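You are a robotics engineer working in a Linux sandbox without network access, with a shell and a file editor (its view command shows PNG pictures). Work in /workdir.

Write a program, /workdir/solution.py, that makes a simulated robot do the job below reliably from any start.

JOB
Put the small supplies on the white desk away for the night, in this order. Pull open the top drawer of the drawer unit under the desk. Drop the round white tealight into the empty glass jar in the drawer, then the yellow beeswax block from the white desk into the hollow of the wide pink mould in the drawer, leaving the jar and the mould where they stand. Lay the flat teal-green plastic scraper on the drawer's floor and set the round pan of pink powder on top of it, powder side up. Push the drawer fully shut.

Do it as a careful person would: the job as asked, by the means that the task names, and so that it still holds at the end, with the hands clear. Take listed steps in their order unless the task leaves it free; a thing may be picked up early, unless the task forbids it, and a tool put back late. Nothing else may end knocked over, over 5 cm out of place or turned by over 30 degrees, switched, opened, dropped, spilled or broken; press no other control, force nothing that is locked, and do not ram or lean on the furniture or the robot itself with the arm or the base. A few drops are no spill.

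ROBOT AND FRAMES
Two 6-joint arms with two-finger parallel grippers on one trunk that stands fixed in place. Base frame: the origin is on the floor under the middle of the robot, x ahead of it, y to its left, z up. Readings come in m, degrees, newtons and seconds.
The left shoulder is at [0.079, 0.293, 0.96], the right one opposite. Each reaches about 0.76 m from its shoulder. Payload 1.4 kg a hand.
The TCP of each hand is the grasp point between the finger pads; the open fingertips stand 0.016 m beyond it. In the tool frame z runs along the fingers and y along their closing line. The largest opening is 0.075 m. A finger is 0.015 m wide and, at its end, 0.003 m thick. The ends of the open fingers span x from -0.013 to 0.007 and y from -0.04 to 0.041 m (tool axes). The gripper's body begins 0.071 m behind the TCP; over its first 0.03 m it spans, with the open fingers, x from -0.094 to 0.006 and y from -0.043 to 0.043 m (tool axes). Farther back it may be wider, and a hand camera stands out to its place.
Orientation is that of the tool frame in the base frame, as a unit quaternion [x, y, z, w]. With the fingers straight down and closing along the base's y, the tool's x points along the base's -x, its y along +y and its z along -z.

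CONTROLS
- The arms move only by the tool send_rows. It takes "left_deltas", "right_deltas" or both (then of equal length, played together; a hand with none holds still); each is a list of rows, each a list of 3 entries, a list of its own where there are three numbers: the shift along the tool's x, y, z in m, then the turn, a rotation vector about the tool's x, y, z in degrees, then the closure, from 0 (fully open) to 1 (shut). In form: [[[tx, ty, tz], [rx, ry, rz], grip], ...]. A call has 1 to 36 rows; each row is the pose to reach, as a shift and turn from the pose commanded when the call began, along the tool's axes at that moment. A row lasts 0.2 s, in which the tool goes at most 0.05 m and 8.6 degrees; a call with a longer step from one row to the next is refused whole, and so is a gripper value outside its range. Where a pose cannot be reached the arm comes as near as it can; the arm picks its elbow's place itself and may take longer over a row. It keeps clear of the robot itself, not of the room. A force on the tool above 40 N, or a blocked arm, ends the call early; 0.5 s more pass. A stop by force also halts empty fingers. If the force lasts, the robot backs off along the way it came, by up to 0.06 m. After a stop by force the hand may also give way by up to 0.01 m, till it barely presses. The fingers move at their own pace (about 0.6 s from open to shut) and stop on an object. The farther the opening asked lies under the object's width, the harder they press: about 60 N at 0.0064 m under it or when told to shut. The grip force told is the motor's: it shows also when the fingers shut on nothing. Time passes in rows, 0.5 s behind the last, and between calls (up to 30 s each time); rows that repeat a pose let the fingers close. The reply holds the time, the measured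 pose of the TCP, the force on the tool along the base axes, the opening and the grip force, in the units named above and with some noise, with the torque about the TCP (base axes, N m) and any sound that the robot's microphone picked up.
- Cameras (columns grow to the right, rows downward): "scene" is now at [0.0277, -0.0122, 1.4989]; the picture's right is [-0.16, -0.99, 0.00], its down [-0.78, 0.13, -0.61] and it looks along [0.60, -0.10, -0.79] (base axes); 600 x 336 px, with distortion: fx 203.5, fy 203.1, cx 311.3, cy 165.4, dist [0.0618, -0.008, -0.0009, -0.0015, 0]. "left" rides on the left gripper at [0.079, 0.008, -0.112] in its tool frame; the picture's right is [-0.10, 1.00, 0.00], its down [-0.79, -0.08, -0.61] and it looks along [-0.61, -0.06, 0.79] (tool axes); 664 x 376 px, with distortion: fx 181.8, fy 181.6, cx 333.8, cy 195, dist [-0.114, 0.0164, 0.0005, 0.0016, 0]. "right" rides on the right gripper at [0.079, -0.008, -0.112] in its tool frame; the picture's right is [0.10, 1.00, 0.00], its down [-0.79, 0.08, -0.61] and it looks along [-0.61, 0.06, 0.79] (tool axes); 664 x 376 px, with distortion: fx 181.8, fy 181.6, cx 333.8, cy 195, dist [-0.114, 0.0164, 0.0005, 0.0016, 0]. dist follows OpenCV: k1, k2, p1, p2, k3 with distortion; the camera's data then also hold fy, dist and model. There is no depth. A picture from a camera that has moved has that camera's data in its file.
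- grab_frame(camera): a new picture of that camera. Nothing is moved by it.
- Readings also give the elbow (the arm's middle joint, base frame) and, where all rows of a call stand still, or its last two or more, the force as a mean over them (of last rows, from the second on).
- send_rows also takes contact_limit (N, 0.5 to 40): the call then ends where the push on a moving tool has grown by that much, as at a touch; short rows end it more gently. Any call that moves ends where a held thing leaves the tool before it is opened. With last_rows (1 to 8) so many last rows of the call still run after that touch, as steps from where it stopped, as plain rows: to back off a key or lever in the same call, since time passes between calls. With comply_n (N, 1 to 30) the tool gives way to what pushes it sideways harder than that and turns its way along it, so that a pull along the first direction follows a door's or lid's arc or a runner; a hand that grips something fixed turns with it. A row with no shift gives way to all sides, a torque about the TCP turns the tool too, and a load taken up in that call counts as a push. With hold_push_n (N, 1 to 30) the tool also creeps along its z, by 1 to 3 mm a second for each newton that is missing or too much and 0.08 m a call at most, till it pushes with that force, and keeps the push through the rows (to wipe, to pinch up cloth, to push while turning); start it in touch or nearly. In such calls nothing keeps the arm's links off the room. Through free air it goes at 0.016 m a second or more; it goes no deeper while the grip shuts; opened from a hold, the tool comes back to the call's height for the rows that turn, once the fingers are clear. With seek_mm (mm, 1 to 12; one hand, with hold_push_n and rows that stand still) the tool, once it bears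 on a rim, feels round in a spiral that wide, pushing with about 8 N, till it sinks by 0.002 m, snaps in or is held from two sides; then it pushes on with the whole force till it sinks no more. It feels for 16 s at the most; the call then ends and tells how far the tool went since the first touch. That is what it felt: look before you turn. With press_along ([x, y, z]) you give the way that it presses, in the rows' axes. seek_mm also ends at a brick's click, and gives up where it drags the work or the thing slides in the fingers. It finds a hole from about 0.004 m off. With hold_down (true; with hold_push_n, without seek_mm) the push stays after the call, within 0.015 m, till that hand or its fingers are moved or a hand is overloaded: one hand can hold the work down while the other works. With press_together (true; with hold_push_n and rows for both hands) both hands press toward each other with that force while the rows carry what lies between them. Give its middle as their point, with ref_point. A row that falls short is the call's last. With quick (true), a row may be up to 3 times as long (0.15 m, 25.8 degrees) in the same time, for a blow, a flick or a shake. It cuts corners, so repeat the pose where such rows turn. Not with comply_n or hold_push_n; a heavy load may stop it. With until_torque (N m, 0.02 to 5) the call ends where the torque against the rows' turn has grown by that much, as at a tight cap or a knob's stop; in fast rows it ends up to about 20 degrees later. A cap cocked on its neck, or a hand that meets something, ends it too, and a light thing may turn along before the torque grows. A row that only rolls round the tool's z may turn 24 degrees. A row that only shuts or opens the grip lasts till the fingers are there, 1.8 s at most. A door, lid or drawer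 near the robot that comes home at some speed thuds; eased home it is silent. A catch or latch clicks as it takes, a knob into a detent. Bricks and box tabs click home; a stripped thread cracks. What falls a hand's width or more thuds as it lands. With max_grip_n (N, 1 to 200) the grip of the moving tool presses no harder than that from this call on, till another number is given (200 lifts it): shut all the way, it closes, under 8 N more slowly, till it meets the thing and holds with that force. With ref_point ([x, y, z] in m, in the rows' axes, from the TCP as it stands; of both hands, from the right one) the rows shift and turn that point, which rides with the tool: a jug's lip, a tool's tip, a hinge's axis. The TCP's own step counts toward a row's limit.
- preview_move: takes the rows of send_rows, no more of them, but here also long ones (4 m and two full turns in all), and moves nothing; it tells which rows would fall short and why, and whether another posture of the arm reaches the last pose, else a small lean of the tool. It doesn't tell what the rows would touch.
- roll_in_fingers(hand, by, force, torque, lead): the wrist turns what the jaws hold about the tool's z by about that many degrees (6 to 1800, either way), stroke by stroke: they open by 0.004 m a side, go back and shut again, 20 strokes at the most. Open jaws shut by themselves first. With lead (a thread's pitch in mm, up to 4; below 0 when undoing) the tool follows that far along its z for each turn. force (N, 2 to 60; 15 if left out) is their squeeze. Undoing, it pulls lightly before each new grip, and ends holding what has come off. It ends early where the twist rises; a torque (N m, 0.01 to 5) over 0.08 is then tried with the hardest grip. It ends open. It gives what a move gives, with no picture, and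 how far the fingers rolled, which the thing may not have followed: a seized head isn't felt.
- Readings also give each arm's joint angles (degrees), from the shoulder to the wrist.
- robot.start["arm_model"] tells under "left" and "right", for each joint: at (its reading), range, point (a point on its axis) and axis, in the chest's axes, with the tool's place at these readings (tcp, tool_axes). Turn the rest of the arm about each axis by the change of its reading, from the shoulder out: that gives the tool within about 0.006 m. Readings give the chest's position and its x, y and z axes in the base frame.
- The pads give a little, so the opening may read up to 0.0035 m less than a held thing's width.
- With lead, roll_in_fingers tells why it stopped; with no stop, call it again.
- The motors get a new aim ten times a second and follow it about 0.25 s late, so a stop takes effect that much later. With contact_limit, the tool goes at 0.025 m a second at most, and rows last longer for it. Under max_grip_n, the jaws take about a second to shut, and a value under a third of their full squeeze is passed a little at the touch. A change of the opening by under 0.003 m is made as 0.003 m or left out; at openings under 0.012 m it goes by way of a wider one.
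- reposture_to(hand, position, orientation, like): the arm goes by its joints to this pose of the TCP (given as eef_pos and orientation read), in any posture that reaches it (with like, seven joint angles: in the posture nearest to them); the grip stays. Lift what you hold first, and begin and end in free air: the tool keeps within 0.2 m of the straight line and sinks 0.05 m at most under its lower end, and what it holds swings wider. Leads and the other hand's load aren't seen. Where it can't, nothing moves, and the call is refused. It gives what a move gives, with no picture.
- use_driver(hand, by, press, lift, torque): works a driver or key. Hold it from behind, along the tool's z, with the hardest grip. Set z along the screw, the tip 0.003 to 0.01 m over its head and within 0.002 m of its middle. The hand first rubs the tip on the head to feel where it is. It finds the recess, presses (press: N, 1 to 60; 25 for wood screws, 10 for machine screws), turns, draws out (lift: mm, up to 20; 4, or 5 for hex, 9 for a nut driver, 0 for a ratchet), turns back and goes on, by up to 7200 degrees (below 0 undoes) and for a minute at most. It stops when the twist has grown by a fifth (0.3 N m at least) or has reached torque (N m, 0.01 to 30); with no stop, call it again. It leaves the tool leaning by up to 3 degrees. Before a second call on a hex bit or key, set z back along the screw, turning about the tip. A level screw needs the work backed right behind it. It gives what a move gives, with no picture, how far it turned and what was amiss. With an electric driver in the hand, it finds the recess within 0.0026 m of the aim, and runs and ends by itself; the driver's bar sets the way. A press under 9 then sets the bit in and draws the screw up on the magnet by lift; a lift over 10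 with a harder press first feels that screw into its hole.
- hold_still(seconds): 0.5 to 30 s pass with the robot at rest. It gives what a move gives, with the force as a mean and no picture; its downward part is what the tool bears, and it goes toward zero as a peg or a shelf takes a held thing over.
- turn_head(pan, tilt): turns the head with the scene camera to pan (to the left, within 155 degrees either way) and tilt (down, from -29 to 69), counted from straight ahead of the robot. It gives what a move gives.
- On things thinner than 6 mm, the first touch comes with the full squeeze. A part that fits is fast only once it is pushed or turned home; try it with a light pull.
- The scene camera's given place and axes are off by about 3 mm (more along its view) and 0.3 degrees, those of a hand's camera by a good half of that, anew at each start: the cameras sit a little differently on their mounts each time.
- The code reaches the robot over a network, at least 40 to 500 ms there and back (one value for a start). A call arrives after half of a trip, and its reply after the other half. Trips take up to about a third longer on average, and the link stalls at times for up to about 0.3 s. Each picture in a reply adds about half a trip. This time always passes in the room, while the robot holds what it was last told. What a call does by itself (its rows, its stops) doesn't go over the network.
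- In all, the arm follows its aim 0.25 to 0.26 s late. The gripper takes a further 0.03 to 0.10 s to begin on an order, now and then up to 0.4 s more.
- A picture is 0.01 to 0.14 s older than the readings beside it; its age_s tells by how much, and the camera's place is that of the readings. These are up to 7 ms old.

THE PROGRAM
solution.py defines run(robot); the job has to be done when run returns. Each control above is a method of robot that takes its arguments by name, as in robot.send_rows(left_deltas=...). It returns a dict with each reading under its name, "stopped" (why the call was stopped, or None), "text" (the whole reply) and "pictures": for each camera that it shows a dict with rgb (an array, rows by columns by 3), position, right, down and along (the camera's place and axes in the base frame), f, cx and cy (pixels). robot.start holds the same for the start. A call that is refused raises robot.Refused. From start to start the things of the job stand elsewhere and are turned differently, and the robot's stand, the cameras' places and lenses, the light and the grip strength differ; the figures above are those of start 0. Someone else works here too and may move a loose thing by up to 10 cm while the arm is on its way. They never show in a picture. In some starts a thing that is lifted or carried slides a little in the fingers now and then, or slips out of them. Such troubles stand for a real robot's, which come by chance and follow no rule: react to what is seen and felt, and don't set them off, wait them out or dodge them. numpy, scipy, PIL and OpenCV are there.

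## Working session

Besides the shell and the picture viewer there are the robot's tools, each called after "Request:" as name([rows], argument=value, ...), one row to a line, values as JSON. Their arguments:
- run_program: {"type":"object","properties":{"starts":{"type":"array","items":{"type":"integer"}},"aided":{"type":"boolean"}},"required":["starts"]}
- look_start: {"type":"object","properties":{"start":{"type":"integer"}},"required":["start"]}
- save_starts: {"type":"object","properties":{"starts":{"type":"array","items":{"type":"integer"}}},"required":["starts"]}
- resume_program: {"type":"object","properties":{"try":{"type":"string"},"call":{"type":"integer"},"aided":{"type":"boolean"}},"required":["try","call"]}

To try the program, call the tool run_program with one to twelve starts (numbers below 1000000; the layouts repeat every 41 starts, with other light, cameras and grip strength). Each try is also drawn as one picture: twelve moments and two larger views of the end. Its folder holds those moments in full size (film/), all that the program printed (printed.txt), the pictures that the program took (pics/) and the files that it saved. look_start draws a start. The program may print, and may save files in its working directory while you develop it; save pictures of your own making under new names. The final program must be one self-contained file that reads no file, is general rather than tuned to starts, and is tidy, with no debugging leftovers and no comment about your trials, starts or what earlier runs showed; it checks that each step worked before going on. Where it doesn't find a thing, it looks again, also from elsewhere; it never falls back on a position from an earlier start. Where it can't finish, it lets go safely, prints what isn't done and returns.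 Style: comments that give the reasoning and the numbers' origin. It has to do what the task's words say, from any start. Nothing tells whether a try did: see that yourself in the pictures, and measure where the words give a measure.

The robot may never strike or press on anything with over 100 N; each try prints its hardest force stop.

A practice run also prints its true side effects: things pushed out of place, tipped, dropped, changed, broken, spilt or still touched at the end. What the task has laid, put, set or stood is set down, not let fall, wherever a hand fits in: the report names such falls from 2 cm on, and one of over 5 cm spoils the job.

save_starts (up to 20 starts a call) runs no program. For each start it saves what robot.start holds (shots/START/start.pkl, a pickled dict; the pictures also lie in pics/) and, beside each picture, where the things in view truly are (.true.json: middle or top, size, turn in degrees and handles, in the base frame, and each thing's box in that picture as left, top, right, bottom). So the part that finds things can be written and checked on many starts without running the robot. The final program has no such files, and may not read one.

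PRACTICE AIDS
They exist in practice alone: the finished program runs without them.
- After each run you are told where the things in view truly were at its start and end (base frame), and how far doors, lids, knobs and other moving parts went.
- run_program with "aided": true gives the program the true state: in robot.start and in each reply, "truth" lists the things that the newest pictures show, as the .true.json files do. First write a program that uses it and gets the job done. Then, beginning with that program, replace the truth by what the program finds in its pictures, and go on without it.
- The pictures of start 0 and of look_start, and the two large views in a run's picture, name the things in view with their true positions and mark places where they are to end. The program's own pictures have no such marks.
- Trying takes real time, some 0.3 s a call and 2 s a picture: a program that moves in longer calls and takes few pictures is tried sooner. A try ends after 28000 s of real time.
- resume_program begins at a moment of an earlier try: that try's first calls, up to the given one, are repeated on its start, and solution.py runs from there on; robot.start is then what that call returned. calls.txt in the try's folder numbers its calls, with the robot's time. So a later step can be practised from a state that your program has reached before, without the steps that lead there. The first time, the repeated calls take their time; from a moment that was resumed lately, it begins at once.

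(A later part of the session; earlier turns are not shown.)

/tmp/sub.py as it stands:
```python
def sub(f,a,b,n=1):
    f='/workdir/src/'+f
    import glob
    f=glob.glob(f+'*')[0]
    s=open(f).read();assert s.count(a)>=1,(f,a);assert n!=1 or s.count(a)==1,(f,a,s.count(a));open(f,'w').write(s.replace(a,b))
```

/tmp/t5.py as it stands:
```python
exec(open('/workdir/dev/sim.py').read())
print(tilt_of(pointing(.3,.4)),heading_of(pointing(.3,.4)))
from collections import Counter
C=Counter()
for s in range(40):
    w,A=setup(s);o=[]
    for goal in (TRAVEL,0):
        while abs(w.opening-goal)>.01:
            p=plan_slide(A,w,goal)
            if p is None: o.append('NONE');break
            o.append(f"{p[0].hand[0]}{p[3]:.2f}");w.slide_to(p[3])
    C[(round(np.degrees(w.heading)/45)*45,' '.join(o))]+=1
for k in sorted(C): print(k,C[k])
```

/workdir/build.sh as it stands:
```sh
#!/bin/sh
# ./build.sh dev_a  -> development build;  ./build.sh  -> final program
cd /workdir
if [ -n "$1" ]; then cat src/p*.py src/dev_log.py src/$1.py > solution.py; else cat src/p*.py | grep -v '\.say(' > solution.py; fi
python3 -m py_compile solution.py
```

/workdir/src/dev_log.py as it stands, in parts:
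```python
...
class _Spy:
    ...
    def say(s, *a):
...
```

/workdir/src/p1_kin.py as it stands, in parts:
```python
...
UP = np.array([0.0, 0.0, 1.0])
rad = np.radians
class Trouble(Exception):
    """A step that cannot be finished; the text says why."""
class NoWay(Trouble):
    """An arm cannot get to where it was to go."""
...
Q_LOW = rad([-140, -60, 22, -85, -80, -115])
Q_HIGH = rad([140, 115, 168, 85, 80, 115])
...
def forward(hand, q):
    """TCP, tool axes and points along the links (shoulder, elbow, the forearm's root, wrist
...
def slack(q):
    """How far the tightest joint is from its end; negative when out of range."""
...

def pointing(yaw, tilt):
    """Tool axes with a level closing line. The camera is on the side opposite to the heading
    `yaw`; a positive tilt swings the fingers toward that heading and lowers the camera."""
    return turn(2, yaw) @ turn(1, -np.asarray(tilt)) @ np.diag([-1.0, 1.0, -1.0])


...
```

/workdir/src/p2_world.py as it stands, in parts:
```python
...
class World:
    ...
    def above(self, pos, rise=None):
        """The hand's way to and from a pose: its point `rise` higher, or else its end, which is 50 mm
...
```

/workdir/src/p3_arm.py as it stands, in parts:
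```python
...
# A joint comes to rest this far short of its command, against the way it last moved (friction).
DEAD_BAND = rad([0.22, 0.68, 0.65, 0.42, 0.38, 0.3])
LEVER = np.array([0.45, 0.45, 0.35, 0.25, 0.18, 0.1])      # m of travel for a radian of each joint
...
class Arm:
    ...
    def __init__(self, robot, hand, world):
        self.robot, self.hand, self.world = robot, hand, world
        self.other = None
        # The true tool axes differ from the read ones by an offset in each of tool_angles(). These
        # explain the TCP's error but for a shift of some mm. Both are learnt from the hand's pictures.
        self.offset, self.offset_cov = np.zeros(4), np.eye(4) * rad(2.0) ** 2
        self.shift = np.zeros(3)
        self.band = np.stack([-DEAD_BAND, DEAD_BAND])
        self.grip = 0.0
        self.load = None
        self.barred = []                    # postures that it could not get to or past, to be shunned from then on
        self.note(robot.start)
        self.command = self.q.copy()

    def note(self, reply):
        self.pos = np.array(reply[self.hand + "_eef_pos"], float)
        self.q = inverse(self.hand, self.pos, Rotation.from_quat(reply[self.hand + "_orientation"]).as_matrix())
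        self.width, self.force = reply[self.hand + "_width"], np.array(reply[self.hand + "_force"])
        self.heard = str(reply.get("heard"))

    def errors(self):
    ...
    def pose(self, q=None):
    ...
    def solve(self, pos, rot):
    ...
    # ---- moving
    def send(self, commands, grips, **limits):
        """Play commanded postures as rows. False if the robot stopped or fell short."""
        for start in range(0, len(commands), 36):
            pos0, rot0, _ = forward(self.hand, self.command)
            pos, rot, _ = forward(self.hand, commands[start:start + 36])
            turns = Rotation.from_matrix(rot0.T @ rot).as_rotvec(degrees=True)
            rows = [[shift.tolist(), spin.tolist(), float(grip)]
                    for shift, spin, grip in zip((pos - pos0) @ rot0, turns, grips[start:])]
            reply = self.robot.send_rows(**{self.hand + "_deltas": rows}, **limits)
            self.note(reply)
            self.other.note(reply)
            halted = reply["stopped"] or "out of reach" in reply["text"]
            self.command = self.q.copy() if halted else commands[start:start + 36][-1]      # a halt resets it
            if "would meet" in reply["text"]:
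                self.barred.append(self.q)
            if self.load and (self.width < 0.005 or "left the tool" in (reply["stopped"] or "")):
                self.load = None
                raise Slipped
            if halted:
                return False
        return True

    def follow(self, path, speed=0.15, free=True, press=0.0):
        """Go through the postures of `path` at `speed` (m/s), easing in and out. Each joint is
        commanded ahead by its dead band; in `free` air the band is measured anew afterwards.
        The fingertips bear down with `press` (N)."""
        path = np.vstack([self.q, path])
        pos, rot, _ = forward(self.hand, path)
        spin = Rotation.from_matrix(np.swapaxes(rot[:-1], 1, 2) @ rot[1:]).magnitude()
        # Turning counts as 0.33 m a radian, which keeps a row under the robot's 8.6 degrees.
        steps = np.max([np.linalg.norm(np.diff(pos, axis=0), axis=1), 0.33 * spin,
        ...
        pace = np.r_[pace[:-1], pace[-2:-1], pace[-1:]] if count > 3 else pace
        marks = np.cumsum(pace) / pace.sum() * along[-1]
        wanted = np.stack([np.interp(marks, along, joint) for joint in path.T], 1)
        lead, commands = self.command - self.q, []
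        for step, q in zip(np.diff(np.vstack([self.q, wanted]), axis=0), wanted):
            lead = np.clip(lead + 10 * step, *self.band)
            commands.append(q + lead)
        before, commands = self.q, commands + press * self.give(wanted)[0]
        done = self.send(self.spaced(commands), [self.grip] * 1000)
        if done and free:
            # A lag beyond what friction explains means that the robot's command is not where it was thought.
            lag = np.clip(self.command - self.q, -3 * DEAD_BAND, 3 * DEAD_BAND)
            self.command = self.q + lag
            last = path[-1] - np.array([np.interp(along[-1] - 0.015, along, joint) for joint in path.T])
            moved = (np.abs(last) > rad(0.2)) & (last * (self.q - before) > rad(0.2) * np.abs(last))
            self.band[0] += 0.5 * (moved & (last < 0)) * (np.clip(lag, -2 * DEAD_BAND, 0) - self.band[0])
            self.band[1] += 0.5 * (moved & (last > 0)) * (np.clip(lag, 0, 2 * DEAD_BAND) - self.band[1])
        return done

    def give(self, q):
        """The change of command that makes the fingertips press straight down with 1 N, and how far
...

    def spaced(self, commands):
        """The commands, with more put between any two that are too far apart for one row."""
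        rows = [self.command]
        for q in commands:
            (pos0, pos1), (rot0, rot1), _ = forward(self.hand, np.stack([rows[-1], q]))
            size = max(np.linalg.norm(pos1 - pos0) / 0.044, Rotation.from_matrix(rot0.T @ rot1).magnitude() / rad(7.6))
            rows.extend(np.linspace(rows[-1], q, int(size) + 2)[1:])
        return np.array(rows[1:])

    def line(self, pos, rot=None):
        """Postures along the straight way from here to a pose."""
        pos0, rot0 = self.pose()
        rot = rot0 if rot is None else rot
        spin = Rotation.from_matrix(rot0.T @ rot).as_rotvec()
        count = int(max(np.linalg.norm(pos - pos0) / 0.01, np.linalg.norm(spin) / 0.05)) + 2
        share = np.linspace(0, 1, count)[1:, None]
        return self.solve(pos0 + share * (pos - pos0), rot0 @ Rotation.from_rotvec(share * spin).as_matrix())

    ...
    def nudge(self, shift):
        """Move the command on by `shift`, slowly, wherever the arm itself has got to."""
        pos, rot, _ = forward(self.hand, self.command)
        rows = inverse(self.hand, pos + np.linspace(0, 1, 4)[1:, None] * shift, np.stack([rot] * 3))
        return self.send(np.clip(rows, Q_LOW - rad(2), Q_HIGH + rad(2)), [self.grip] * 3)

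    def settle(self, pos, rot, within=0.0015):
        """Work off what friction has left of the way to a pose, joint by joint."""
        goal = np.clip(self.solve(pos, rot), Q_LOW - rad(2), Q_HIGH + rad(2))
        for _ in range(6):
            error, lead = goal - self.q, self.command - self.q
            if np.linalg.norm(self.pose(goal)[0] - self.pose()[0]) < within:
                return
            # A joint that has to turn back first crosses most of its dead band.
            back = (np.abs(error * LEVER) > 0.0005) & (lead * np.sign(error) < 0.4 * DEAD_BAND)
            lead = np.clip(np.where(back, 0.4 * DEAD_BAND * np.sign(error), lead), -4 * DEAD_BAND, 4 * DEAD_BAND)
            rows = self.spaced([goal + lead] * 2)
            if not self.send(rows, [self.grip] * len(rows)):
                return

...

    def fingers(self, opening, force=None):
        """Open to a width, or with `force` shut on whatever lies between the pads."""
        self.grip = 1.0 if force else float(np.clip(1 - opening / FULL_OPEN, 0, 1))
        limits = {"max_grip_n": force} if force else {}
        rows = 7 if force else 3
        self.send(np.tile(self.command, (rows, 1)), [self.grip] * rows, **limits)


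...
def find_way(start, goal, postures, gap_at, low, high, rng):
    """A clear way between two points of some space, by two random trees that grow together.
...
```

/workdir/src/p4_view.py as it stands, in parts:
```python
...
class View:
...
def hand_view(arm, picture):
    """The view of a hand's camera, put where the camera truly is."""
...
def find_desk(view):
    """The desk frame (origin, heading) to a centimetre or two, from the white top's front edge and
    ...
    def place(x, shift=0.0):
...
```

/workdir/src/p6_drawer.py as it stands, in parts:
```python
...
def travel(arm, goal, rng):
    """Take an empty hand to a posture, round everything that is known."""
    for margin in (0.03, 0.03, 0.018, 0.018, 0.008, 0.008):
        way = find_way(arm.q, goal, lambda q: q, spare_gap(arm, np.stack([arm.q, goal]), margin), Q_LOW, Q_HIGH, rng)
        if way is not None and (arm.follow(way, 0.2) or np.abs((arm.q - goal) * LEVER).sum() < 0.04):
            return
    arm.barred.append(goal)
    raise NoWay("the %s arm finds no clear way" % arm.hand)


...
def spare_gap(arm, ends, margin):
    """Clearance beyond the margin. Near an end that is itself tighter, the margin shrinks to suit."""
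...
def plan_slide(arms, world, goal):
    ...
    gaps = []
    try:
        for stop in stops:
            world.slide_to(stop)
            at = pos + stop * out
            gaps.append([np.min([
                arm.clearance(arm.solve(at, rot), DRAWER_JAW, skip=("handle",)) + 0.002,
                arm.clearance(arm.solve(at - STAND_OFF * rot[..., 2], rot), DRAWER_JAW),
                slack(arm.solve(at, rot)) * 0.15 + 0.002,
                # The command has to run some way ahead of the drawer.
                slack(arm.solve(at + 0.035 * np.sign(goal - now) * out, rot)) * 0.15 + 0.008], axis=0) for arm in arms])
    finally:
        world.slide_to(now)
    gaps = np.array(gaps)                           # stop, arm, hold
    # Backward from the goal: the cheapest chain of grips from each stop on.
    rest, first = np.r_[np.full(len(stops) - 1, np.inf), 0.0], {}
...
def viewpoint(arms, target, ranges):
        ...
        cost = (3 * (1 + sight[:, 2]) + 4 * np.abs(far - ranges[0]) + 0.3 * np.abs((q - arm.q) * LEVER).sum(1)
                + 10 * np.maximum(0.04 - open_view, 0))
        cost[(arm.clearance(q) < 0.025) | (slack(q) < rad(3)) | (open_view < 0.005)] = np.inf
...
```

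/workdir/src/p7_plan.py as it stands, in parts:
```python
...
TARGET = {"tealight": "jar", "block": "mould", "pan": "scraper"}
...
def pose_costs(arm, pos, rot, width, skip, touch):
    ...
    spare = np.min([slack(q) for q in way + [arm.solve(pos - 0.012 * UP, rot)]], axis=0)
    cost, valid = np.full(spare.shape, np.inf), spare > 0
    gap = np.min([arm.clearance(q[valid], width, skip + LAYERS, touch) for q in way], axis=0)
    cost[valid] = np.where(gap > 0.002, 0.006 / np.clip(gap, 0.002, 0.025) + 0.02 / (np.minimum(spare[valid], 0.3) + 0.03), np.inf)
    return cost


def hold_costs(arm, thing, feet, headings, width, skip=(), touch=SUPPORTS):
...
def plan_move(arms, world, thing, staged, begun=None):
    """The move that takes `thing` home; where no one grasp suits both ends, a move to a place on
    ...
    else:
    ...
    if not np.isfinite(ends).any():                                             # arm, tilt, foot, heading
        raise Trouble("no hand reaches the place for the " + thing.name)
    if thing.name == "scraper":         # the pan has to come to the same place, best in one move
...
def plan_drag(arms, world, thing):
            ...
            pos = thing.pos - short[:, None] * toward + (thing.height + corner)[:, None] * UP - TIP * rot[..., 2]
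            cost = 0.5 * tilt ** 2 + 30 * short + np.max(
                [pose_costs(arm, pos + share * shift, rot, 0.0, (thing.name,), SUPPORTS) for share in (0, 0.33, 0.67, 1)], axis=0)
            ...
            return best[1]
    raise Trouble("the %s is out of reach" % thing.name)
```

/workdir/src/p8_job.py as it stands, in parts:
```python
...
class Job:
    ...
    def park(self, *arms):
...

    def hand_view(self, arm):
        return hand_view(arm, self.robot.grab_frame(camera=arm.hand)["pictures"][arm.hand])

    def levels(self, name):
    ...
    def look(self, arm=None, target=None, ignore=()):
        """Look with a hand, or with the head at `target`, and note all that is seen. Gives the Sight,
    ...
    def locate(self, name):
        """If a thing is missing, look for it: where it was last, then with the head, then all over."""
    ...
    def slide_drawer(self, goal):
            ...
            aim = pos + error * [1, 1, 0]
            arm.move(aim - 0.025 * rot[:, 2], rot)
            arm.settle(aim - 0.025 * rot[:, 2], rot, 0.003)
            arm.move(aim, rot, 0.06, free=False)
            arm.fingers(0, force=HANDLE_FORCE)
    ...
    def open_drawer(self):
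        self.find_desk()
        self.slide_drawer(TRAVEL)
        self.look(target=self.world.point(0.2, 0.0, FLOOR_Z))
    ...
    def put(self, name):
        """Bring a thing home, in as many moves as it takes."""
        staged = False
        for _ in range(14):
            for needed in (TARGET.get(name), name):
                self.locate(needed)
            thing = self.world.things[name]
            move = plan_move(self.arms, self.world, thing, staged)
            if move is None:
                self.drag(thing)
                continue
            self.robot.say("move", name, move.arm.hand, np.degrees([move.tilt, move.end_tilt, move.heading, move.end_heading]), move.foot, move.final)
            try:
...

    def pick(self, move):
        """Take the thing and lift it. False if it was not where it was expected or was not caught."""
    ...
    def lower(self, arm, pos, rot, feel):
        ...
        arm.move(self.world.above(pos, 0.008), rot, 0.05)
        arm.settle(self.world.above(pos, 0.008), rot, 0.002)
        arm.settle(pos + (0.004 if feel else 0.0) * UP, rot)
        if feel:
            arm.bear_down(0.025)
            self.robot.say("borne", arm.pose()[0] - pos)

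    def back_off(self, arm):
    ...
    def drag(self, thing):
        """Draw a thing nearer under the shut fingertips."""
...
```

```bash
cd /workdir
cat > /tmp/e4.py <<'EOF'
exec(open('/tmp/sub.py').read())
sub('p3','DEAD_BAND = rad([0.22, 0.68, 0.65, 0.42, 0.38, 0.3])','DEAD_BAND = rad([0.22, 0.85, 0.3, 0.3, 0.35, 0.3])')
sub('p3','''        self.note(robot.start)
        self.command = self.q.copy()
''','''        self.note(robot.start)
        self.command = None                 # the posture last commanded, while that is known
''')
sub('p3','''        self.heard = str(reply.get("heard"))
''','''        self.joints, self.heard = list(reply[self.hand + "_joint angles"]), str(reply.get("heard"))
''')
s=open('/workdir/src/p3_arm.py').read()
i=s.index('    def send(self');j=s.index('    def follow(')
s=s[:i]+'''    def take(self, reply):
        """Note a reply. False if the robot stopped or fell short."""
        self.note(reply)
        self.other.note(reply)
        if "would meet" in reply["text"]:
            self.barred.append(self.q)
        if self.load and (self.width < 0.005 or "left the tool" in (reply["stopped"] or "")):
            self.load = None
            self.anchor()
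            raise Slipped
        return not (reply["stopped"] or "out of reach" in reply["text"])

    def anchor(self):
        """Rows count from the robot's own last command, which is not told. At the start, and after a
        halt has reset it, set it outright to where the arm is."""
        self.command = self.q.copy()
        pos, rot, _ = forward(self.hand, self.q)
        with suppress(self.robot.Refused):
            self.take(self.robot.reposture_to(hand=self.hand, position=pos.tolist(), like=self.joints,
                                              orientation=Rotation.from_matrix(rot).as_quat().tolist()))

    def come_to_rest(self):
        for _ in range(4):
            before = self.pos
            self.take(self.robot.hold_still(seconds=0.5))
            if np.linalg.norm(self.pos - before) < 0.001:
                return

    def send(self, commands, **limits):
        """Play commanded postures as rows, with more put between any two that are too far apart for
        one. False if the robot stopped or fell short."""
        spaced = [self.command]
        for q in commands:
            (pos0, pos1), (rot0, rot1), _ = forward(self.hand, np.stack([spaced[-1], q]))
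            size = max(np.linalg.norm(pos1 - pos0) / 0.044, Rotation.from_matrix(rot0.T @ rot1).magnitude() / rad(7.6))
            spaced.extend(np.linspace(spaced[-1], q, int(size) + 2)[1:])
        for start in range(0, len(spaced) - 1, 36):
            part = np.array(spaced[start:start + 37])
            pos, rot, _ = forward(self.hand, part)
            turns = Rotation.from_matrix(rot[0].T @ rot[1:]).as_rotvec(degrees=True)
            rows = [[shift.tolist(), spin.tolist(), self.grip] for shift, spin in zip((pos[1:] - pos[0]) @ rot[0], turns)]
            self.command = part[-1]
            if not self.take(self.robot.send_rows(**{self.hand + "_deltas": rows}, **limits)):
                self.anchor()
                return False
        return True

'''+s[j:]
i=s.index('    def spaced(');j=s.index('    def line(');s=s[:i]+s[j:]
i=s.index('    def settle(');j=s.index('    def fingers(')
s=s[:i]+'''    def settle(self, pos, within=0.0015):
        """Work off the last millimetres to a place. The shoulder sticks and then jumps, so it is left
        where it is; the other joints make up for it, at the cost of a degree of tilt at the most."""
        used = np.array([1, 0, 1, 1, 1, 0])
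        for _ in range(7):
            here = self.pose()[0]
            error = np.clip(pos - here, -0.006, 0.006)
            if np.linalg.norm(error) < within:
                return
            jacobian = (self.pose(self.q + 1e-5 * np.eye(6))[0] - here).T / 1e-5 * used
            step = 0.8 * jacobian.T @ np.linalg.solve(jacobian @ jacobian.T + 0.05 ** 2 * np.eye(3), error)
            way, lead = np.sign(step) * (np.abs(step * LEVER) > 0.0003), used * (self.command - self.q)
            lead = np.where(way == 0, lead, way * np.clip(way * lead, 0.6 * DEAD_BAND, 4 * DEAD_BAND))
            if not self.send([np.clip(self.q + step + lead, Q_LOW - rad(2), Q_HIGH + rad(2))] * 2):
                return

    def bear_down(self, most):
        """Sink in steps of 7 mm, by `most` at the most, until something bears the hand. Friction hides
        the force of so light a touch, but the readings falling behind tell of it. The joints first
        take up their dead band, and the last step is taken back, to ease the push."""
        start, change = self.pose()[0][2], self.give(self.q)[0]
        self.send([self.q + 0.8 * DEAD_BAND * np.clip(change / (0.1 * np.abs(change).max()), -1, 1)] * 2)
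        for _ in range(int(most / 0.007) + 3):
            before, (change, sink) = self.pose()[0][2], self.give(self.q)
            self.send(self.command + np.linspace(0, 0.007 / sink, 3)[1:, None] * change)
            if before - self.pose()[0][2] < 0.002:
                self.send([self.command - 0.006 / sink * change])
                return
            if start - self.pose()[0][2] > most:
                return

'''+s[j:]
open('/workdir/src/p3_arm.py','w').write(s)
sub('p3','''        done = self.send(self.spaced(commands), [self.grip] * 1000)
        if done and free:
            # A lag beyond what friction explains means that the robot's command is not where it was thought.
            lag = np.clip(self.command - self.q, -3 * DEAD_BAND, 3 * DEAD_BAND)
            self.command = self.q + lag
''','''        done = self.send(commands)
        if done and free and self.q[2] > rad(55):
            lag = self.command - self.q
''')
sub('p3','self.send(np.clip(rows, Q_LOW - rad(2), Q_HIGH + rad(2)), [self.grip] * 3)','self.send(np.clip(rows, Q_LOW - rad(2), Q_HIGH + rad(2)))')
sub('p3','''        limits = {"max_grip_n": force} if force else {}
        rows = 7 if force else 3
        self.send(np.tile(self.command, (rows, 1)), [self.grip] * rows, **limits)
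''','''        self.send([self.command] * (7 if force else 3), **({"max_grip_n": force} if force else {}))
''')
sub('p1','''def pointing(''','''def wobble(q):
    """A cost for a stretched arm. The motors' aim scatters by half a millimetre, which a nearly
    straight elbow turns into degrees, and the joints' friction into a centimetre at the tool."""
    return np.where(q[..., 2] > rad(32), 0.2 / np.sin(np.clip(q[..., 2] - rad(13.8), 0.1, np.pi / 2)), np.inf)


def pointing(''')
# planners
sub('p7','''    cost, valid = np.full(spare.shape, np.inf), spare > 0
''','''    shaky = np.max([wobble(q) for q in way], axis=0)
    cost, valid = np.full(spare.shape, np.inf), (spare > 0) & np.isfinite(shaky)
''')
sub('p7','''np.inf)
    return cost
''','''np.inf)
    return cost + shaky
''')
sub('p7','cost = 0.5 * tilt ** 2 + 30 * short + np.max(','cost = 0.5 * tilt ** 2 + 0.3 * roll ** 2 + 30 * short + np.max(')
sub('p7','raise Trouble("no hand reaches','raise NoWay("no hand reaches')
sub('p7','raise Trouble("the %s is out of reach"','raise NoWay("the %s is out of reach"')
sub('p6','''                slack(arm.solve(at, rot)) * 0.15 + 0.002,
''','''                slack(arm.solve(at, rot)) * 0.15 + 0.002, 0.004 / wobble(arm.solve(at, rot)),
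''')
sub('p6','''                + 10 * np.maximum(0.04 - open_view, 0))''','''                + 10 * np.maximum(0.04 - open_view, 0) + wobble(q))''')
# job
sub('p8','''    def hand_view(self, arm):
''','''    def hand_view(self, arm):
        arm.come_to_rest()
''')
sub('p8','''            arm.move(aim - 0.025 * rot[:, 2], rot)
            arm.settle(aim - 0.025 * rot[:, 2], rot, 0.003)
''','''            if slack(arm.solve(aim, rot)) < 0:      # now that the arm's errors are better known
                arm.barred.append(arm.solve(pos, rot))
                continue
            arm.move(aim - 0.025 * rot[:, 2], rot)
            arm.settle(aim - 0.025 * rot[:, 2], 0.003)
''')
sub('p8','''        arm.settle(self.world.above(pos, 0.008), rot, 0.002)
        arm.settle(pos + (0.004 if feel else 0.0) * UP, rot)
        if feel:
            arm.bear_down(0.025)
            self.robot.say("borne", arm.pose()[0] - pos)
''','''        arm.settle(self.world.above(pos, 0.008), 0.002)
        arm.move(pos + 0.004 * feel * UP, rot, 0.05, free=False)
        arm.settle(pos + 0.004 * feel * UP)
        if feel:
            arm.bear_down(0.025)
            self.robot.say("borne", arm.pose()[0] - pos)
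''')
sub('p8','''        self.find_desk()
''','''        for arm in self.arms:
            arm.anchor()
        self.find_desk()
        for arm in self.arms:           # a first picture tells how far each hand is off its readings
            self.hand_view(arm)
''')
sub('p8','''        staged = False
        for _ in range(14):
            for needed in (TARGET.get(name), name):
                self.locate(needed)
            thing = self.world.things[name]
            move = plan_move(self.arms, self.world, thing, staged)
            if move is None:
                self.drag(thing)
                continue
''','''        staged, doubts = False, 0
        for _ in range(16):
            for needed in (TARGET.get(name), name):
                self.locate(needed)
            thing = self.world.things[name]
            try:
                move = plan_move(self.arms, self.world, thing, staged)
                if move is None:
                    self.drag(thing)
                    continue
            except NoWay:
                doubts += 1
                if doubts > 2:
                    raise
                self.start_afresh(name)
                continue
''')
sub('p8','''    def pick(self, move):''','''    def start_afresh(self, name):
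        """What seems out of reach may only have been seen wrongly: forget the arms' corrections, and
        let the head take a new look."""
        self.robot.say("AFRESH")
        self.park()
        for arm in self.arms:
            arm.shift, arm.barred = np.zeros(3), []
        for doubtful in {name, TARGET.get(name, name)}:
            self.missing[doubtful] = self.world.things[doubtful].pos
            self.look(target=self.missing[doubtful])

    def pick(self, move):''')
# travel: give up after two halts
sub('p6','''    for margin in (0.03, 0.03, 0.018, 0.018, 0.008, 0.008):
        way = find_way(arm.q, goal, lambda q: q, spare_gap(arm, np.stack([arm.q, goal]), margin), Q_LOW, Q_HIGH, rng)
        if way is not None and (arm.follow(way, 0.2) or np.abs((arm.q - goal) * LEVER).sum() < 0.04):
            return
''','''    halts = 0
    for margin in (0.03, 0.03, 0.018, 0.018, 0.008, 0.008):
        way = find_way(arm.q, goal, lambda q: q, spare_gap(arm, np.stack([arm.q, goal]), margin), Q_LOW, Q_HIGH, rng)
        if way is not None and (arm.follow(way, 0.2) or np.abs((arm.q - goal) * LEVER).sum() < 0.04):
            return
        halts += way is not None
        if halts == 2:                  # something unknown is in the way
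            break
''')
EOF
python3 /tmp/e4.py; ./build.sh dev_a; cat /tmp/t4.py; (time python3 /tmp/t5.py) 2>&1 | tail -20
```

```text
exec(open('/workdir/dev/sim.py').read())
def job(s):
    w,A=setup(s)
    w.things['jar']=Thing('jar',w.point(-.38,.095,FLOOR_Z));w.things['mould']=Thing('mould',w.point(-.504,-.05,FLOOR_Z));w.things['pegs']=Thing('pegs',w.point(-.155,-.108,FLOOR_Z),w.heading,SZ['pegs'])
    w.slide_to(.535);out=[];t0=time.time()
    for n in ('tealight','block','scraper','pan'):
        if n not in w.things: out.append(n+' unseen');continue
        t=w.things[n];staged=False;t.pos[2]=DESK_TOP
        for _ in range(4):
          try:
            m=plan_move(A,w,t,staged)
            if m is None:
                d=plan_drag(A,w,t)
                out.append(f"drag{n[0]} {d[0].hand[0]} {np.linalg.norm(d[3]):.2f} t{np.degrees(np.arccos(-d[2][2,2])):.0f}");t.pos=t.pos+d[3];continue
            out.append(f"{n[0]}{'' if m.final else '-stage'} {m.arm.hand[0]}{np.degrees(m.tilt):.0f}/{np.degrees(m.end_tilt):.0f}")
            t.pos=m.foot.copy();t.yaw+=m.end_heading-m.heading;staged=True
            if m.final: break
          except Trouble as e: out.append(str(e).upper());break
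        if n in('tealight','block'): del w.things[n]
    return f"{s} {round(np.degrees(w.heading))} "+' | '.join(out)+' %.0fs'%(time.time()-t0)
import multiprocessing as mp
with mp.Pool(2) as p:
    for r in p.imap(job,[int(x) for x in sys.argv[1:]] or range(40)): print(r)
0.4 0.3
(-135, 'l0.12 r0.54 r0.15 l0.00') 1
(-135, 'l0.18 r0.54 r0.21 l0.00') 5
(-135, 'l0.24 r0.54 r0.27 l0.00') 1
(-135, 'r0.54 r0.00') 1
(-135, 'r0.54 r0.15 r0.00') 8
(-90, 'l0.18 r0.54 r0.18 l0.00') 1
(-90, 'l0.21 r0.54 r0.21 l0.00') 2
(-90, 'l0.24 r0.54 r0.24 l0.00') 3
(-90, 'l0.30 r0.54 r0.30 l0.00') 3
(-90, 'r0.54 r0.00') 5
(-90, 'r0.54 r0.12 l0.00') 3
(90, 'r0.15 l0.54 l0.15 r0.00') 2
(90, 'r0.18 l0.54 l0.18 r0.00') 2
(90, 'r0.27 l0.54 l0.27 r0.00') 2
(135, 'l0.54 l0.15 l0.00') 1

real	0m25.579s
user	0m25.628s
sys	0m0.078s
```

```bash
cd /workdir && time python3 /tmp/t4.py 2>&1 | sed 's/ | /|/g'
```

```text
0 -135 t r40/40|dragb l 0.25 t50|b r50/50|drags l 0.25 t45|s l30/30|p l30/30 1s
1 -135 dragt l 0.13 t20|t r65/65|b l55/55|s l45/45|p l20/20 3s
2 -135 t l35/35|b l40/40|drags l 0.25 t55|s l15/15|p l15/15 1s
3 -135 t r45/45|b r50/50|drags l 0.25 t55|s l30/30|p l45/45 1s
4 -135 t r50/50|b r60/60|drags l 0.25 t55|s l30/30|p l30/30 1s
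5 -90 t l25/25|b l45/45|s l30/30|p l15/15 0s
6 -135 t r45/45|b l45/50|s-stage l45/45|s l30/30|p l30/30 1s
7 90 t r20/20|b r40/40|s r20/20|p r45/45 0s
8 -90 t l30/30|b l40/40|s l15/15|p l15/15 0s
9 -90 t l15/15|b l45/45|s l15/15|p l10/10 1s
10 -135 t r60/60|b r60/60|s l35/35|p l30/30 0s
11 -90 t l20/20|b l40/40|drags l 0.05 t0|s l10/10|p l0/0 1s
12 -135 t r65/65|b r60/60|s l35/35|p l30/30 0s
13 90 t r10/10|b r45/45|s r20/20|p r15/15 1s
14 90 t r20/20|b r40/40|s r20/20|p r30/30 0s
15 -90 t l25/25|b l40/40|s l20/20|p l15/15 1s
16 -90 t l35/35|b l45/45|s l25/25|p l15/15 0s
17 -135 t-stage l15/15|t r55/55|b r60/60|drags l 0.25 t45|s l30/30|p l30/30 1s
18 -90 t l40/40|b l40/40|s l25/25|p l15/15 0s
19 -135 t r55/55|b l55/55|s l45/45|p l35/35 0s
20 90 t r30/30|b r45/45|s r35/35|p r50/50 0s
21 -135 t r55/55|dragb r 0.17 t70|b l45/45|drags l 0.25 t55|s l30/30|p l30/30 1s
22 135 t l65/65|b r50/55|drags r 0.21 t55|s r25/25|p l50/50 1s
23 -90 t l35/35|b l45/45|s l20/20|p l15/15 0s
24 -90 t l30/30|b l45/45|s l25/25|p l15/15 0s
25 -90 t l20/20|b l40/40|s l10/10|p l10/10 1s
26 90 t r35/35|b r45/45|s r35/35|p r30/30 0s
27 -135 t l50/50|b l45/45|s l40/40|p l20/20 0s
28 90 t r15/15|b r45/45|s r20/20|p r50/50 0s
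29 -90 t l35/35|b l45/45|s l25/25|p l15/15 0s
30 -135 t r50/50|b l45/45|s l25/25|p l25/25 1s
31 -135 t r60/60|b r45/45|s l30/30|p l30/30 0s
32 -135 t r55/55|b l55/55|s l25/25|p l25/25 0s
33 -90 t l20/20|b l40/40|s l10/10|p l10/10 1s
34 -90 t l40/40|b l40/40|s l20/20|p l-5/-5 0s
35 -90 t l30/30|b l40/40|s l15/15|p l15/15 0s
36 -90 t l35/35|b l45/45|s l15/15|p l15/15 0s
37 -90 t l30/30|b l40/40|s l-15/-15|p l-25/-25 0s
38 -90 t r60/60|b l40/40|s l15/15|p l10/10 0s
39 -135 t r40/40|b r55/55|drags l 0.17 t30|s l30/30|p l30/30 1s
real	0m13.074s
user	0m23.630s
sys	0m0.696s
```

Request:
run_program(starts=[13,14,21,0,4,7,15,16], aided=true)

```text
start 13: the program ran to its end; ended at 51 s after 36 calls; force stops 0; side effects: none; picture: runs/021_start13/film.png
truly, at the start (base frame, m): top drawer unit drawer middle [0.42, -0.608, 0.554], slid to 0.0 (shut 0.0, open 0.535); tealight middle [0.393, -0.385, 0.758], turned 86.0 degrees; yellow beeswax block middle [0.365, -0.467, 0.758], turned 3.0 degrees; green plastic wax scraper middle [0.495, -0.502, 0.753], turned 2.0 degrees; pan of pink mica middle [0.521, -0.354, 0.756], turned 64.0 degrees; red glue tape roller middle [0.305, -0.52, 0.758], turned 180.0 degrees; warming plate plug middle [0.242, -0.774, 0.807], turned -180.0 degrees; dial middle [0.41, -0.8, 0.798], turned to 0.0 degrees (shut 0.0, open 355.0); warming plate cord middle [0.56, -0.699, 0.757]; kitchen timer middle [0.41, -0.8, 0.767], turned -180.0 degrees
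truly, at the end (base frame, m): top drawer unit drawer middle [0.42, -0.608, 0.554], slid to 0.0 (shut 0.0, open 0.535); tealight middle [0.393, -0.385, 0.758], turned 86.0 degrees; yellow beeswax block middle [0.365, -0.467, 0.758], turned 3.0 degrees; green plastic wax scraper middle [0.495, -0.502, 0.753], turned 2.0 degrees; pan of pink mica middle [0.521, -0.354, 0.756], turned 64.0 degrees; red glue tape roller middle [0.305, -0.52, 0.758], turned 180.0 degrees; warming plate plug middle [0.242, -0.774, 0.807], turned -180.0 degrees
truly, parts that move: top drawer unit drawer slides from 0 (shut) to 535 (open) mm: 0 at the start, 0 to 0 on the way, 0 at the end; dial turns from 0 (shut) to 355 (open) degrees: 0 at the start, 0 to 0 on the way, 0 at the end
Stopped because the desk is not in sight. Not done: pull the drawer open; drop the tealight into the jar; drop the beeswax block into the mould; lay the scraper in the drawer; set the pan on the scraper; push the drawer shut.

start 14: the program ran to its end; ended at 461 s after 217 calls; force stops 0; side effects: none; picture: runs/021_start14/film.png
truly, at the start (base frame, m): top drawer unit drawer middle [0.47, -0.558, 0.554], slid to 0.0 (shut 0.0, open 0.535); tealight middle [0.539, -0.338, 0.758], turned -178.0 degrees; yellow beeswax block middle [0.271, -0.38, 0.758], turned 136.0 degrees; green plastic wax scraper middle [0.507, -0.516, 0.753], turned -179.0 degrees; pan of pink mica middle [0.624, -0.413, 0.756], turned 97.0 degrees; red glue tape roller middle [0.283, -0.51, 0.758], turned 180.0 degrees; warming plate plug middle [0.292, -0.724, 0.807], turned -180.0 degrees
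truly, at the end (base frame, m): top drawer unit drawer middle [0.47, -0.558, 0.554], slid to 0.0003 (shut 0.0, open 0.535); red glue tape roller middle [0.283, -0.51, 0.758], turned 180.0 degrees; warming plate plug middle [0.292, -0.724, 0.807], turned -180.0 degrees
truly, parts that move: top drawer unit drawer slides from 0 (shut) to 535 (open) mm: 0 at the start, 0 to 535 on the way, 0.3 at the end; middle drawer unit drawer slides from 0 (shut) to 535 (open) mm: 0 at the start, 0 to 0 on the way, 0 at the end; back wick peg jaw turns from 0 (shut) to 14 (open) degrees: -0 at the start, -0 to -0 on the way, -0 at the end; middle wick peg jaw turns from 0 (shut) to 14 (open) degrees: -0 at the start, -0 to -0 on the way, -0 at the end; front wick peg jaw turns from 0 (shut) to 14 (open) degrees: -0 at the start, -0 to -0 on the way, -0 at the end; dial turns from 0 (shut) to 355 (open) degrees: 0 at the start, 0 to 0 on the way, 0 at the end; wick case lid turns from 0 (shut) to 125 (open) degrees: -0 at the start, -0 to -0 on the way, -0 at the end

start 21: the program ran to its end; ended at 1098 s after 656 calls; force stops 1, the hardest at 40 N; side effects: none; picture: runs/021_start21/film.png
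truly, at the start (base frame, m): top drawer unit drawer middle [0.84, 0.232, 0.554], slid to 0.0 (shut 0.0, open 0.535); tealight middle [0.665, 0.037, 0.758], turned 52.0 degrees; yellow beeswax block middle [0.74, -0.007, 0.758], turned 137.0 degrees; green plastic wax scraper middle [0.766, 0.254, 0.753], turned -63.0 degrees; pan of pink mica middle [0.652, 0.247, 0.756], turned -41.0 degrees
truly, at the end (base frame, m): top drawer unit drawer middle [0.84, 0.232, 0.554], slid to 0.0002 (shut 0.0, open 0.535)
truly, parts that move: top drawer unit drawer slides from 0 (shut) to 535 (open) mm: 0 at the start, 0 to 535 on the way, 0.2 at the end; middle drawer unit drawer slides from 0 (shut) to 535 (open) mm: 0 at the start, 0 to 0 on the way, 0 at the end; back wick peg jaw turns from 0 (shut) to 14 (open) degrees: -0 at the start, -0 to -0 on the way, -0 at the end; middle wick peg jaw turns from 0 (shut) to 14 (open) degrees: -0 at the start, -0 to -0 on the way, -0 at the end; front wick peg jaw turns from 0 (shut) to 14 (open) degrees: -0 at the start, -0 to -0 on the way, -0 at the end; dial turns from 0 (shut) to 355 (open) degrees: 0 at the start, 0 to 0 on the way, 0 at the end; wick case lid turns from 0 (shut) to 125 (open) degrees: -0 at the start, -0 to -0 on the way, -0 at the end; fan rotor turns from 0 (shut) to 360 (open) degrees: 0 at the start, 0 to 0 on the way, 0 at the end

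start 0: the program ran to its end; ended at 528 s after 309 calls; force stops 0; side effects: none; picture: runs/021_start0/film.png
truly, at the start (base frame, m): top drawer unit drawer middle [0.84, 0.162, 0.554], slid to 0.0 (shut 0.0, open 0.535); tealight middle [0.496, 0.151, 0.758], turned -144.0 degrees; yellow beeswax block middle [0.725, 0.203, 0.758], turned 144.0 degrees; green plastic wax scraper middle [0.712, 0.298, 0.753], turned 61.0 degrees; pan of pink mica middle [0.56, 0.299, 0.756], turned 38.0 degrees
truly, at the end (base frame, m): top drawer unit drawer middle [0.84, 0.162, 0.554], slid to 0.0 (shut 0.0, open 0.535)
truly, parts that move: top drawer unit drawer slides from 0 (shut) to 535 (open) mm: 0 at the start, 0 to 535 on the way, 0 at the end; middle drawer unit drawer slides from 0 (shut) to 535 (open) mm: 0 at the start, 0 to 0 on the way, 0 at the end; back wick peg jaw turns from 0 (shut) to 14 (open) degrees: -0 at the start, -0 to -0 on the way, -0 at the end; middle wick peg jaw turns from 0 (shut) to 14 (open) degrees: -0 at the start, -0 to -0 on the way, -0 at the end; front wick peg jaw turns from 0 (shut) to 14 (open) degrees: -0 at the start, -0 to -0 on the way, -0 at the end; dial turns from 0 (shut) to 355 (open) degrees: 0 at the start, 0 to 0 on the way, 0 at the end; wick case lid turns from 0 (shut) to 125 (open) degrees: -0 at the start, -0 to -0 on the way, -0 at the end; fan button slides from 0 (shut) to 2 (open) mm: -0 at the start, -0 to -0 on the way, -0 at the end

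start 4: the program ran to its end; ended at 557 s after 335 calls; force stops 0; side effects: none; picture: runs/021_start4/film.png
truly, at the start (base frame, m): top drawer unit drawer middle [0.84, 0.161, 0.554], slid to 0.0 (shut 0.0, open 0.535); tealight middle [0.498, 0.17, 0.758], turned 149.0 degrees; yellow beeswax block middle [0.687, -0.031, 0.758], turned 59.0 degrees; green plastic wax scraper middle [0.757, 0.233, 0.753], turned 122.0 degrees; pan of pink mica middle [0.461, 0.232, 0.756], turned 58.0 degrees; warming plate middle [0.512, 0.743, 0.804], turned -43.0 degrees
truly, at the end (base frame, m): top drawer unit drawer middle [0.84, 0.161, 0.554], slid to 0.0004 (shut 0.0, open 0.535); tealight middle [0.888, 0.098, 0.553], turned 74.0 degrees; spare candle jar middle [0.889, 0.101, 0.571], turned 76.0 degrees; yellow beeswax block middle [0.864, 0.323, 0.56], turned 59.0 degrees; flat pink lotus mould middle [0.86, 0.324, 0.555], turned 136.0 degrees; green plastic wax scraper middle [0.799, 0.171, 0.541], turned -150.0 degrees; pan of pink mica middle [0.8, 0.171, 0.55], turned 59.0 degrees
truly, parts that move: top drawer unit drawer slides from 0 (shut) to 535 (open) mm: 0 at the start, 0 to 535 on the way, 0.4 at the end; middle drawer unit drawer slides from 0 (shut) to 535 (open) mm: 0 at the start, 0 to 0 on the way, 0 at the end; back wick peg jaw turns from 0 (shut) to 14 (open) degrees: -0 at the start, -0 to -0 on the way, -0 at the end; front wick peg jaw turns from 0 (shut) to 14 (open) degrees: -0 at the start, -0 to -0 on the way, -0 at the end; middle wick peg jaw turns from 0 (shut) to 14 (open) degrees: -0 at the start, -0 to -0 on the way, -0 at the end; dial turns from 0 (shut) to 355 (open) degrees: 0 at the start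, 0 to 0 on the way, 0 at the end; wick case lid turns from 0 (shut) to 125 (open) degrees: -0 at the start, -0 to -0 on the way, -0 at the end; fan rotor turns from 0 (shut) to 360 (open) degrees: 0 at the start, 0 to 0 on the way, 0 at the end

start 7: the program ran to its end; ended at 412 s after 221 calls; force stops 0; side effects: none; picture: runs/021_start7/film.png
truly, at the start (base frame, m): top drawer unit drawer middle [0.47, -0.658, 0.554], slid to 0.0 (shut 0.0, open 0.535); tealight middle [0.523, -0.52, 0.758], turned -81.0 degrees; yellow beeswax block middle [0.355, -0.572, 0.758], turned 113.0 degrees; green plastic wax scraper middle [0.468, -0.603, 0.753], turned 63.0 degrees; pan of pink mica middle [0.696, -0.503, 0.756], turned 170.0 degrees; red glue tape roller middle [0.355, -0.683, 0.758], turned 180.0 degrees
truly, at the end (base frame, m): top drawer unit drawer middle [0.47, -0.658, 0.554], slid to 0.0001 (shut 0.0, open 0.535); red glue tape roller middle [0.355, -0.683, 0.758], turned 180.0 degrees; warming plate plug middle [0.292, -0.824, 0.807], turned 180.0 degrees
truly, parts that move: top drawer unit drawer slides from 0 (shut) to 535 (open) mm: 0 at the start, 0 to 535 on the way, 0.1 at the end; middle drawer unit drawer slides from 0 (shut) to 535 (open) mm: 0 at the start, 0 to 0 on the way, 0 at the end; back wick peg jaw turns from 0 (shut) to 14 (open) degrees: -0 at the start, -0 to -0 on the way, -0 at the end; front wick peg jaw turns from 0 (shut) to 14 (open) degrees: -0 at the start, -0 to -0 on the way, -0 at the end; middle wick peg jaw turns from 0 (shut) to 14 (open) degrees: -0 at the start, -0 to -0 on the way, -0 at the end; dial turns from 0 (shut) to 355 (open) degrees: 0 at the start, 0 to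 0 on the way, 0 at the end

start 15: the program ran to its end; ended at 66 s after 36 calls; force stops 0; side effects: none; picture: runs/021_start15/film.png
truly, at the start (base frame, m): top drawer unit drawer middle [0.43, 0.458, 0.554], slid to 0.0 (shut 0.0, open 0.535); tealight middle [0.337, 0.229, 0.758], turned 64.0 degrees; yellow beeswax block middle [0.643, 0.239, 0.758], turned -13.0 degrees; green plastic wax scraper middle [0.522, 0.414, 0.753], turned 107.0 degrees; pan of pink mica middle [0.314, 0.406, 0.756], turned -40.0 degrees; warming plate cord middle [0.29, 0.549, 0.757]; red glue tape roller middle [0.612, 0.41, 0.758], turned 0.0 degrees; dial middle [0.44, 0.65, 0.798], turned to 0.0 degrees (shut 0.0, open 355.0); kitchen timer middle [0.44, 0.65, 0.767], turned 0.0 degrees; warming plate plug middle [0.608, 0.624, 0.807], turned 0.0 degrees
truly, at the end (base frame, m): top drawer unit drawer middle [0.43, 0.458, 0.554], slid to 0.0 (shut 0.0, open 0.535); tealight middle [0.337, 0.229, 0.758], turned 64.0 degrees; yellow beeswax block middle [0.643, 0.239, 0.758], turned -13.0 degrees; green plastic wax scraper middle [0.522, 0.414, 0.753], turned 107.0 degrees; pan of pink mica middle [0.314, 0.406, 0.756], turned -40.0 degrees; blue hand fan middle [0.003, 0.675, 0.768], turned 16.0 degrees; fan rotor middle [-0.011, 0.723, 0.768], turned to 0.0 degrees (shut 0.0, open 360.0); warming plate cord middle [0.29, 0.549, 0.757]; warming plate middle [-0.213, 0.638, 0.804], turned 2.0 degrees; wick case lid middle [0.255, 0.818, 0.785], turned to -0.0 degrees (shut 0.0, open 125.0); cream wick case middle [0.257, 0.815, 0.765], turned -13.0 degrees; tall rosebud mould middle [-0.096, 0.862, 0.78], turned 0.0 degrees
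truly, parts that move: top drawer unit drawer slides from 0 (shut) to 535 (open) mm: 0 at the start, 0 to 0 on the way, 0 at the end; dial turns from 0 (shut) to 355 (open) degrees: 0 at the start, 0 to 0 on the way, 0 at the end; wick case lid turns from 0 (shut) to 125 (open) degrees: -0 at the start, -0 to -0 on the way, -0 at the end; fan rotor turns from 0 (shut) to 360 (open) degrees: 0 at the start, 0 to 0 on the way, 0 at the end
Stopped because the desk is not in sight. Not done: pull the drawer open; drop the tealight into the jar; drop the beeswax block into the mould; lay the scraper in the drawer; set the pan on the scraper; push the drawer shut.

start 16: the program ran to its end; ended at 399 s after 219 calls; force stops 0; side effects: none; picture: runs/021_start16/film.png
truly, at the start (base frame, m): top drawer unit drawer middle [0.53, 0.558, 0.554], slid to 0.0 (shut 0.0, open 0.535); tealight middle [0.491, 0.393, 0.758], turned 123.0 degrees; yellow beeswax block middle [0.58, 0.351, 0.758], turned 128.0 degrees; green plastic wax scraper middle [0.439, 0.575, 0.753], turned 74.0 degrees; pan of pink mica middle [0.317, 0.366, 0.756], turned -151.0 degrees; warming plate cord middle [0.39, 0.649, 0.757]; red glue tape roller middle [0.61, 0.51, 0.758], turned 0.0 degrees; dial middle [0.54, 0.75, 0.798], turned to 0.0 degrees (shut 0.0, open 355.0); kitchen timer middle [0.54, 0.75, 0.767], turned 0.0 degrees
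truly, at the end (base frame, m): top drawer unit drawer middle [0.53, 0.558, 0.554], slid to 0.0004 (shut 0.0, open 0.535); warming plate middle [-0.113, 0.738, 0.804], turned 2.0 degrees; warming plate cord middle [0.39, 0.649, 0.757]
truly, parts that move: top drawer unit drawer slides from 0 (shut) to 535 (open) mm: 0 at the start, 0 to 535 on the way, 0.4 at the end; dial turns from 0 (shut) to 355 (open) degrees: 0 at the start, 0 to 0 on the way, 0 at the end; fan rotor turns from 0 (shut) to 360 (open) degrees: 0 at the start, 0 to 0 on the way, 0 at the end; middle drawer unit drawer slides from 0 (shut) to 535 (open) mm: 0 at the start, 0 to 0 on the way, 0 at the end; front wick peg jaw turns from 0 (shut) to 14 (open) degrees: -0 at the start, -0 to -0 on the way, -0 at the end; back wick peg jaw turns from 0 (shut) to 14 (open) degrees: -0 at the start, -0 to -0 on the way, -0 at the end; middle wick peg jaw turns from 0 (shut) to 14 (open) degrees: -0 at the start, -0 to -0 on the way, -0 at the end; wick case lid turns from 0 (shut) to 125 (open) degrees: -0 at the start, -0 to -0 on the way, -0 at the end
```

```bash
cd /workdir && python3 dev/judge.py 021; grep -c '!!' runs/021*/trace.txt | tr '\n' ' '
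```

```text
021_start0 hd-135 t0 tea 8 z0.544 t0|blk 4 z0.552 t0|scr z0.537|pan 2 z0.544 t0 |mv j0 m0 r0 |dr 0.0000 F20 moves 5 drags 3 slips 0 J [-0.36  0.09] M [-0.49 -0.04] 
021_start4 hd-135 t0 tea 3 z0.544 t0|blk 4 z0.552 t0|scr z0.537|pan 1 z0.544 t0 |mv j0 m0 r0 |dr 0.0004 F24 moves 7 drags 1 slips 0 J [-0.27  0.08] M [-0.41 -0.1 ] 
021_start7 hd90 t0 tea 4 z0.544 t0|blk 4 z0.552 t0|scr z0.537|pan 1 z0.544 t0 |mv j1 m0 r0 |dr 0.0001 F19 moves 4 drags 0 slips 0 J [-0.27  0.12] M [-0.5  -0.08] 
021_start13 hd90 t51 tea 12746 z0.750 t0|blk 12785 z0.750 t0|scr z0.750|pan 150 z0.750 t0 |mv r0 |dr 0.0000 F5 moves 0 drags 0 slips 0 J  M  Stopped because the desk is not in sight. Not done: pull the drawer op
021_start14 hd90 t0 tea 4 z0.544 t0|blk 2 z0.552 t0|scr z0.537|pan 0 z0.544 t0 |mv j0 m0 r0 |dr 0.0003 F15 moves 4 drags 0 slips 0 J [-0.31  0.08] M [-0.29 -0.09] 
021_start15 hd-90 t65 tea 12827 z0.750 t0|blk 12619 z0.750 t0|scr z0.750|pan 208 z0.750 t0 |mv r0 |dr 0.0000 F7 moves 0 drags 0 slips 0 J  M  Stopped because the desk is not in sight. Not done: pull the drawer op
021_start16 hd-90 t0 tea 2 z0.544 t0|blk 1 z0.552 t0|scr z0.537|pan 2 z0.544 t0 |mv j0 m0 r0 |dr 0.0004 F21 moves 4 drags 0 slips 0 J [-0.27  0.08] M [-0.3  -0.09] 
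021_start21 hd-135 t1095 tea 6 z0.544 t0|blk 6 z0.552 t0|scr z0.537|pan 2 z0.544 t0 |mv j1 m1 r0 |dr 0.0002 F23 moves 4 drags 15 slips 0 J [-0.43  0.06] M [-0.46 -0.07] 
runs/021_start0/trace.txt:1 runs/021_start13/trace.txt:0 runs/021_start14/trace.txt:1 runs/021_start15/trace.txt:0 runs/021_start16/trace.txt:3 runs/021_start21/trace.txt:2 runs/021_start4/trace.txt:1 runs/021_start7/trace.txt:1 
```

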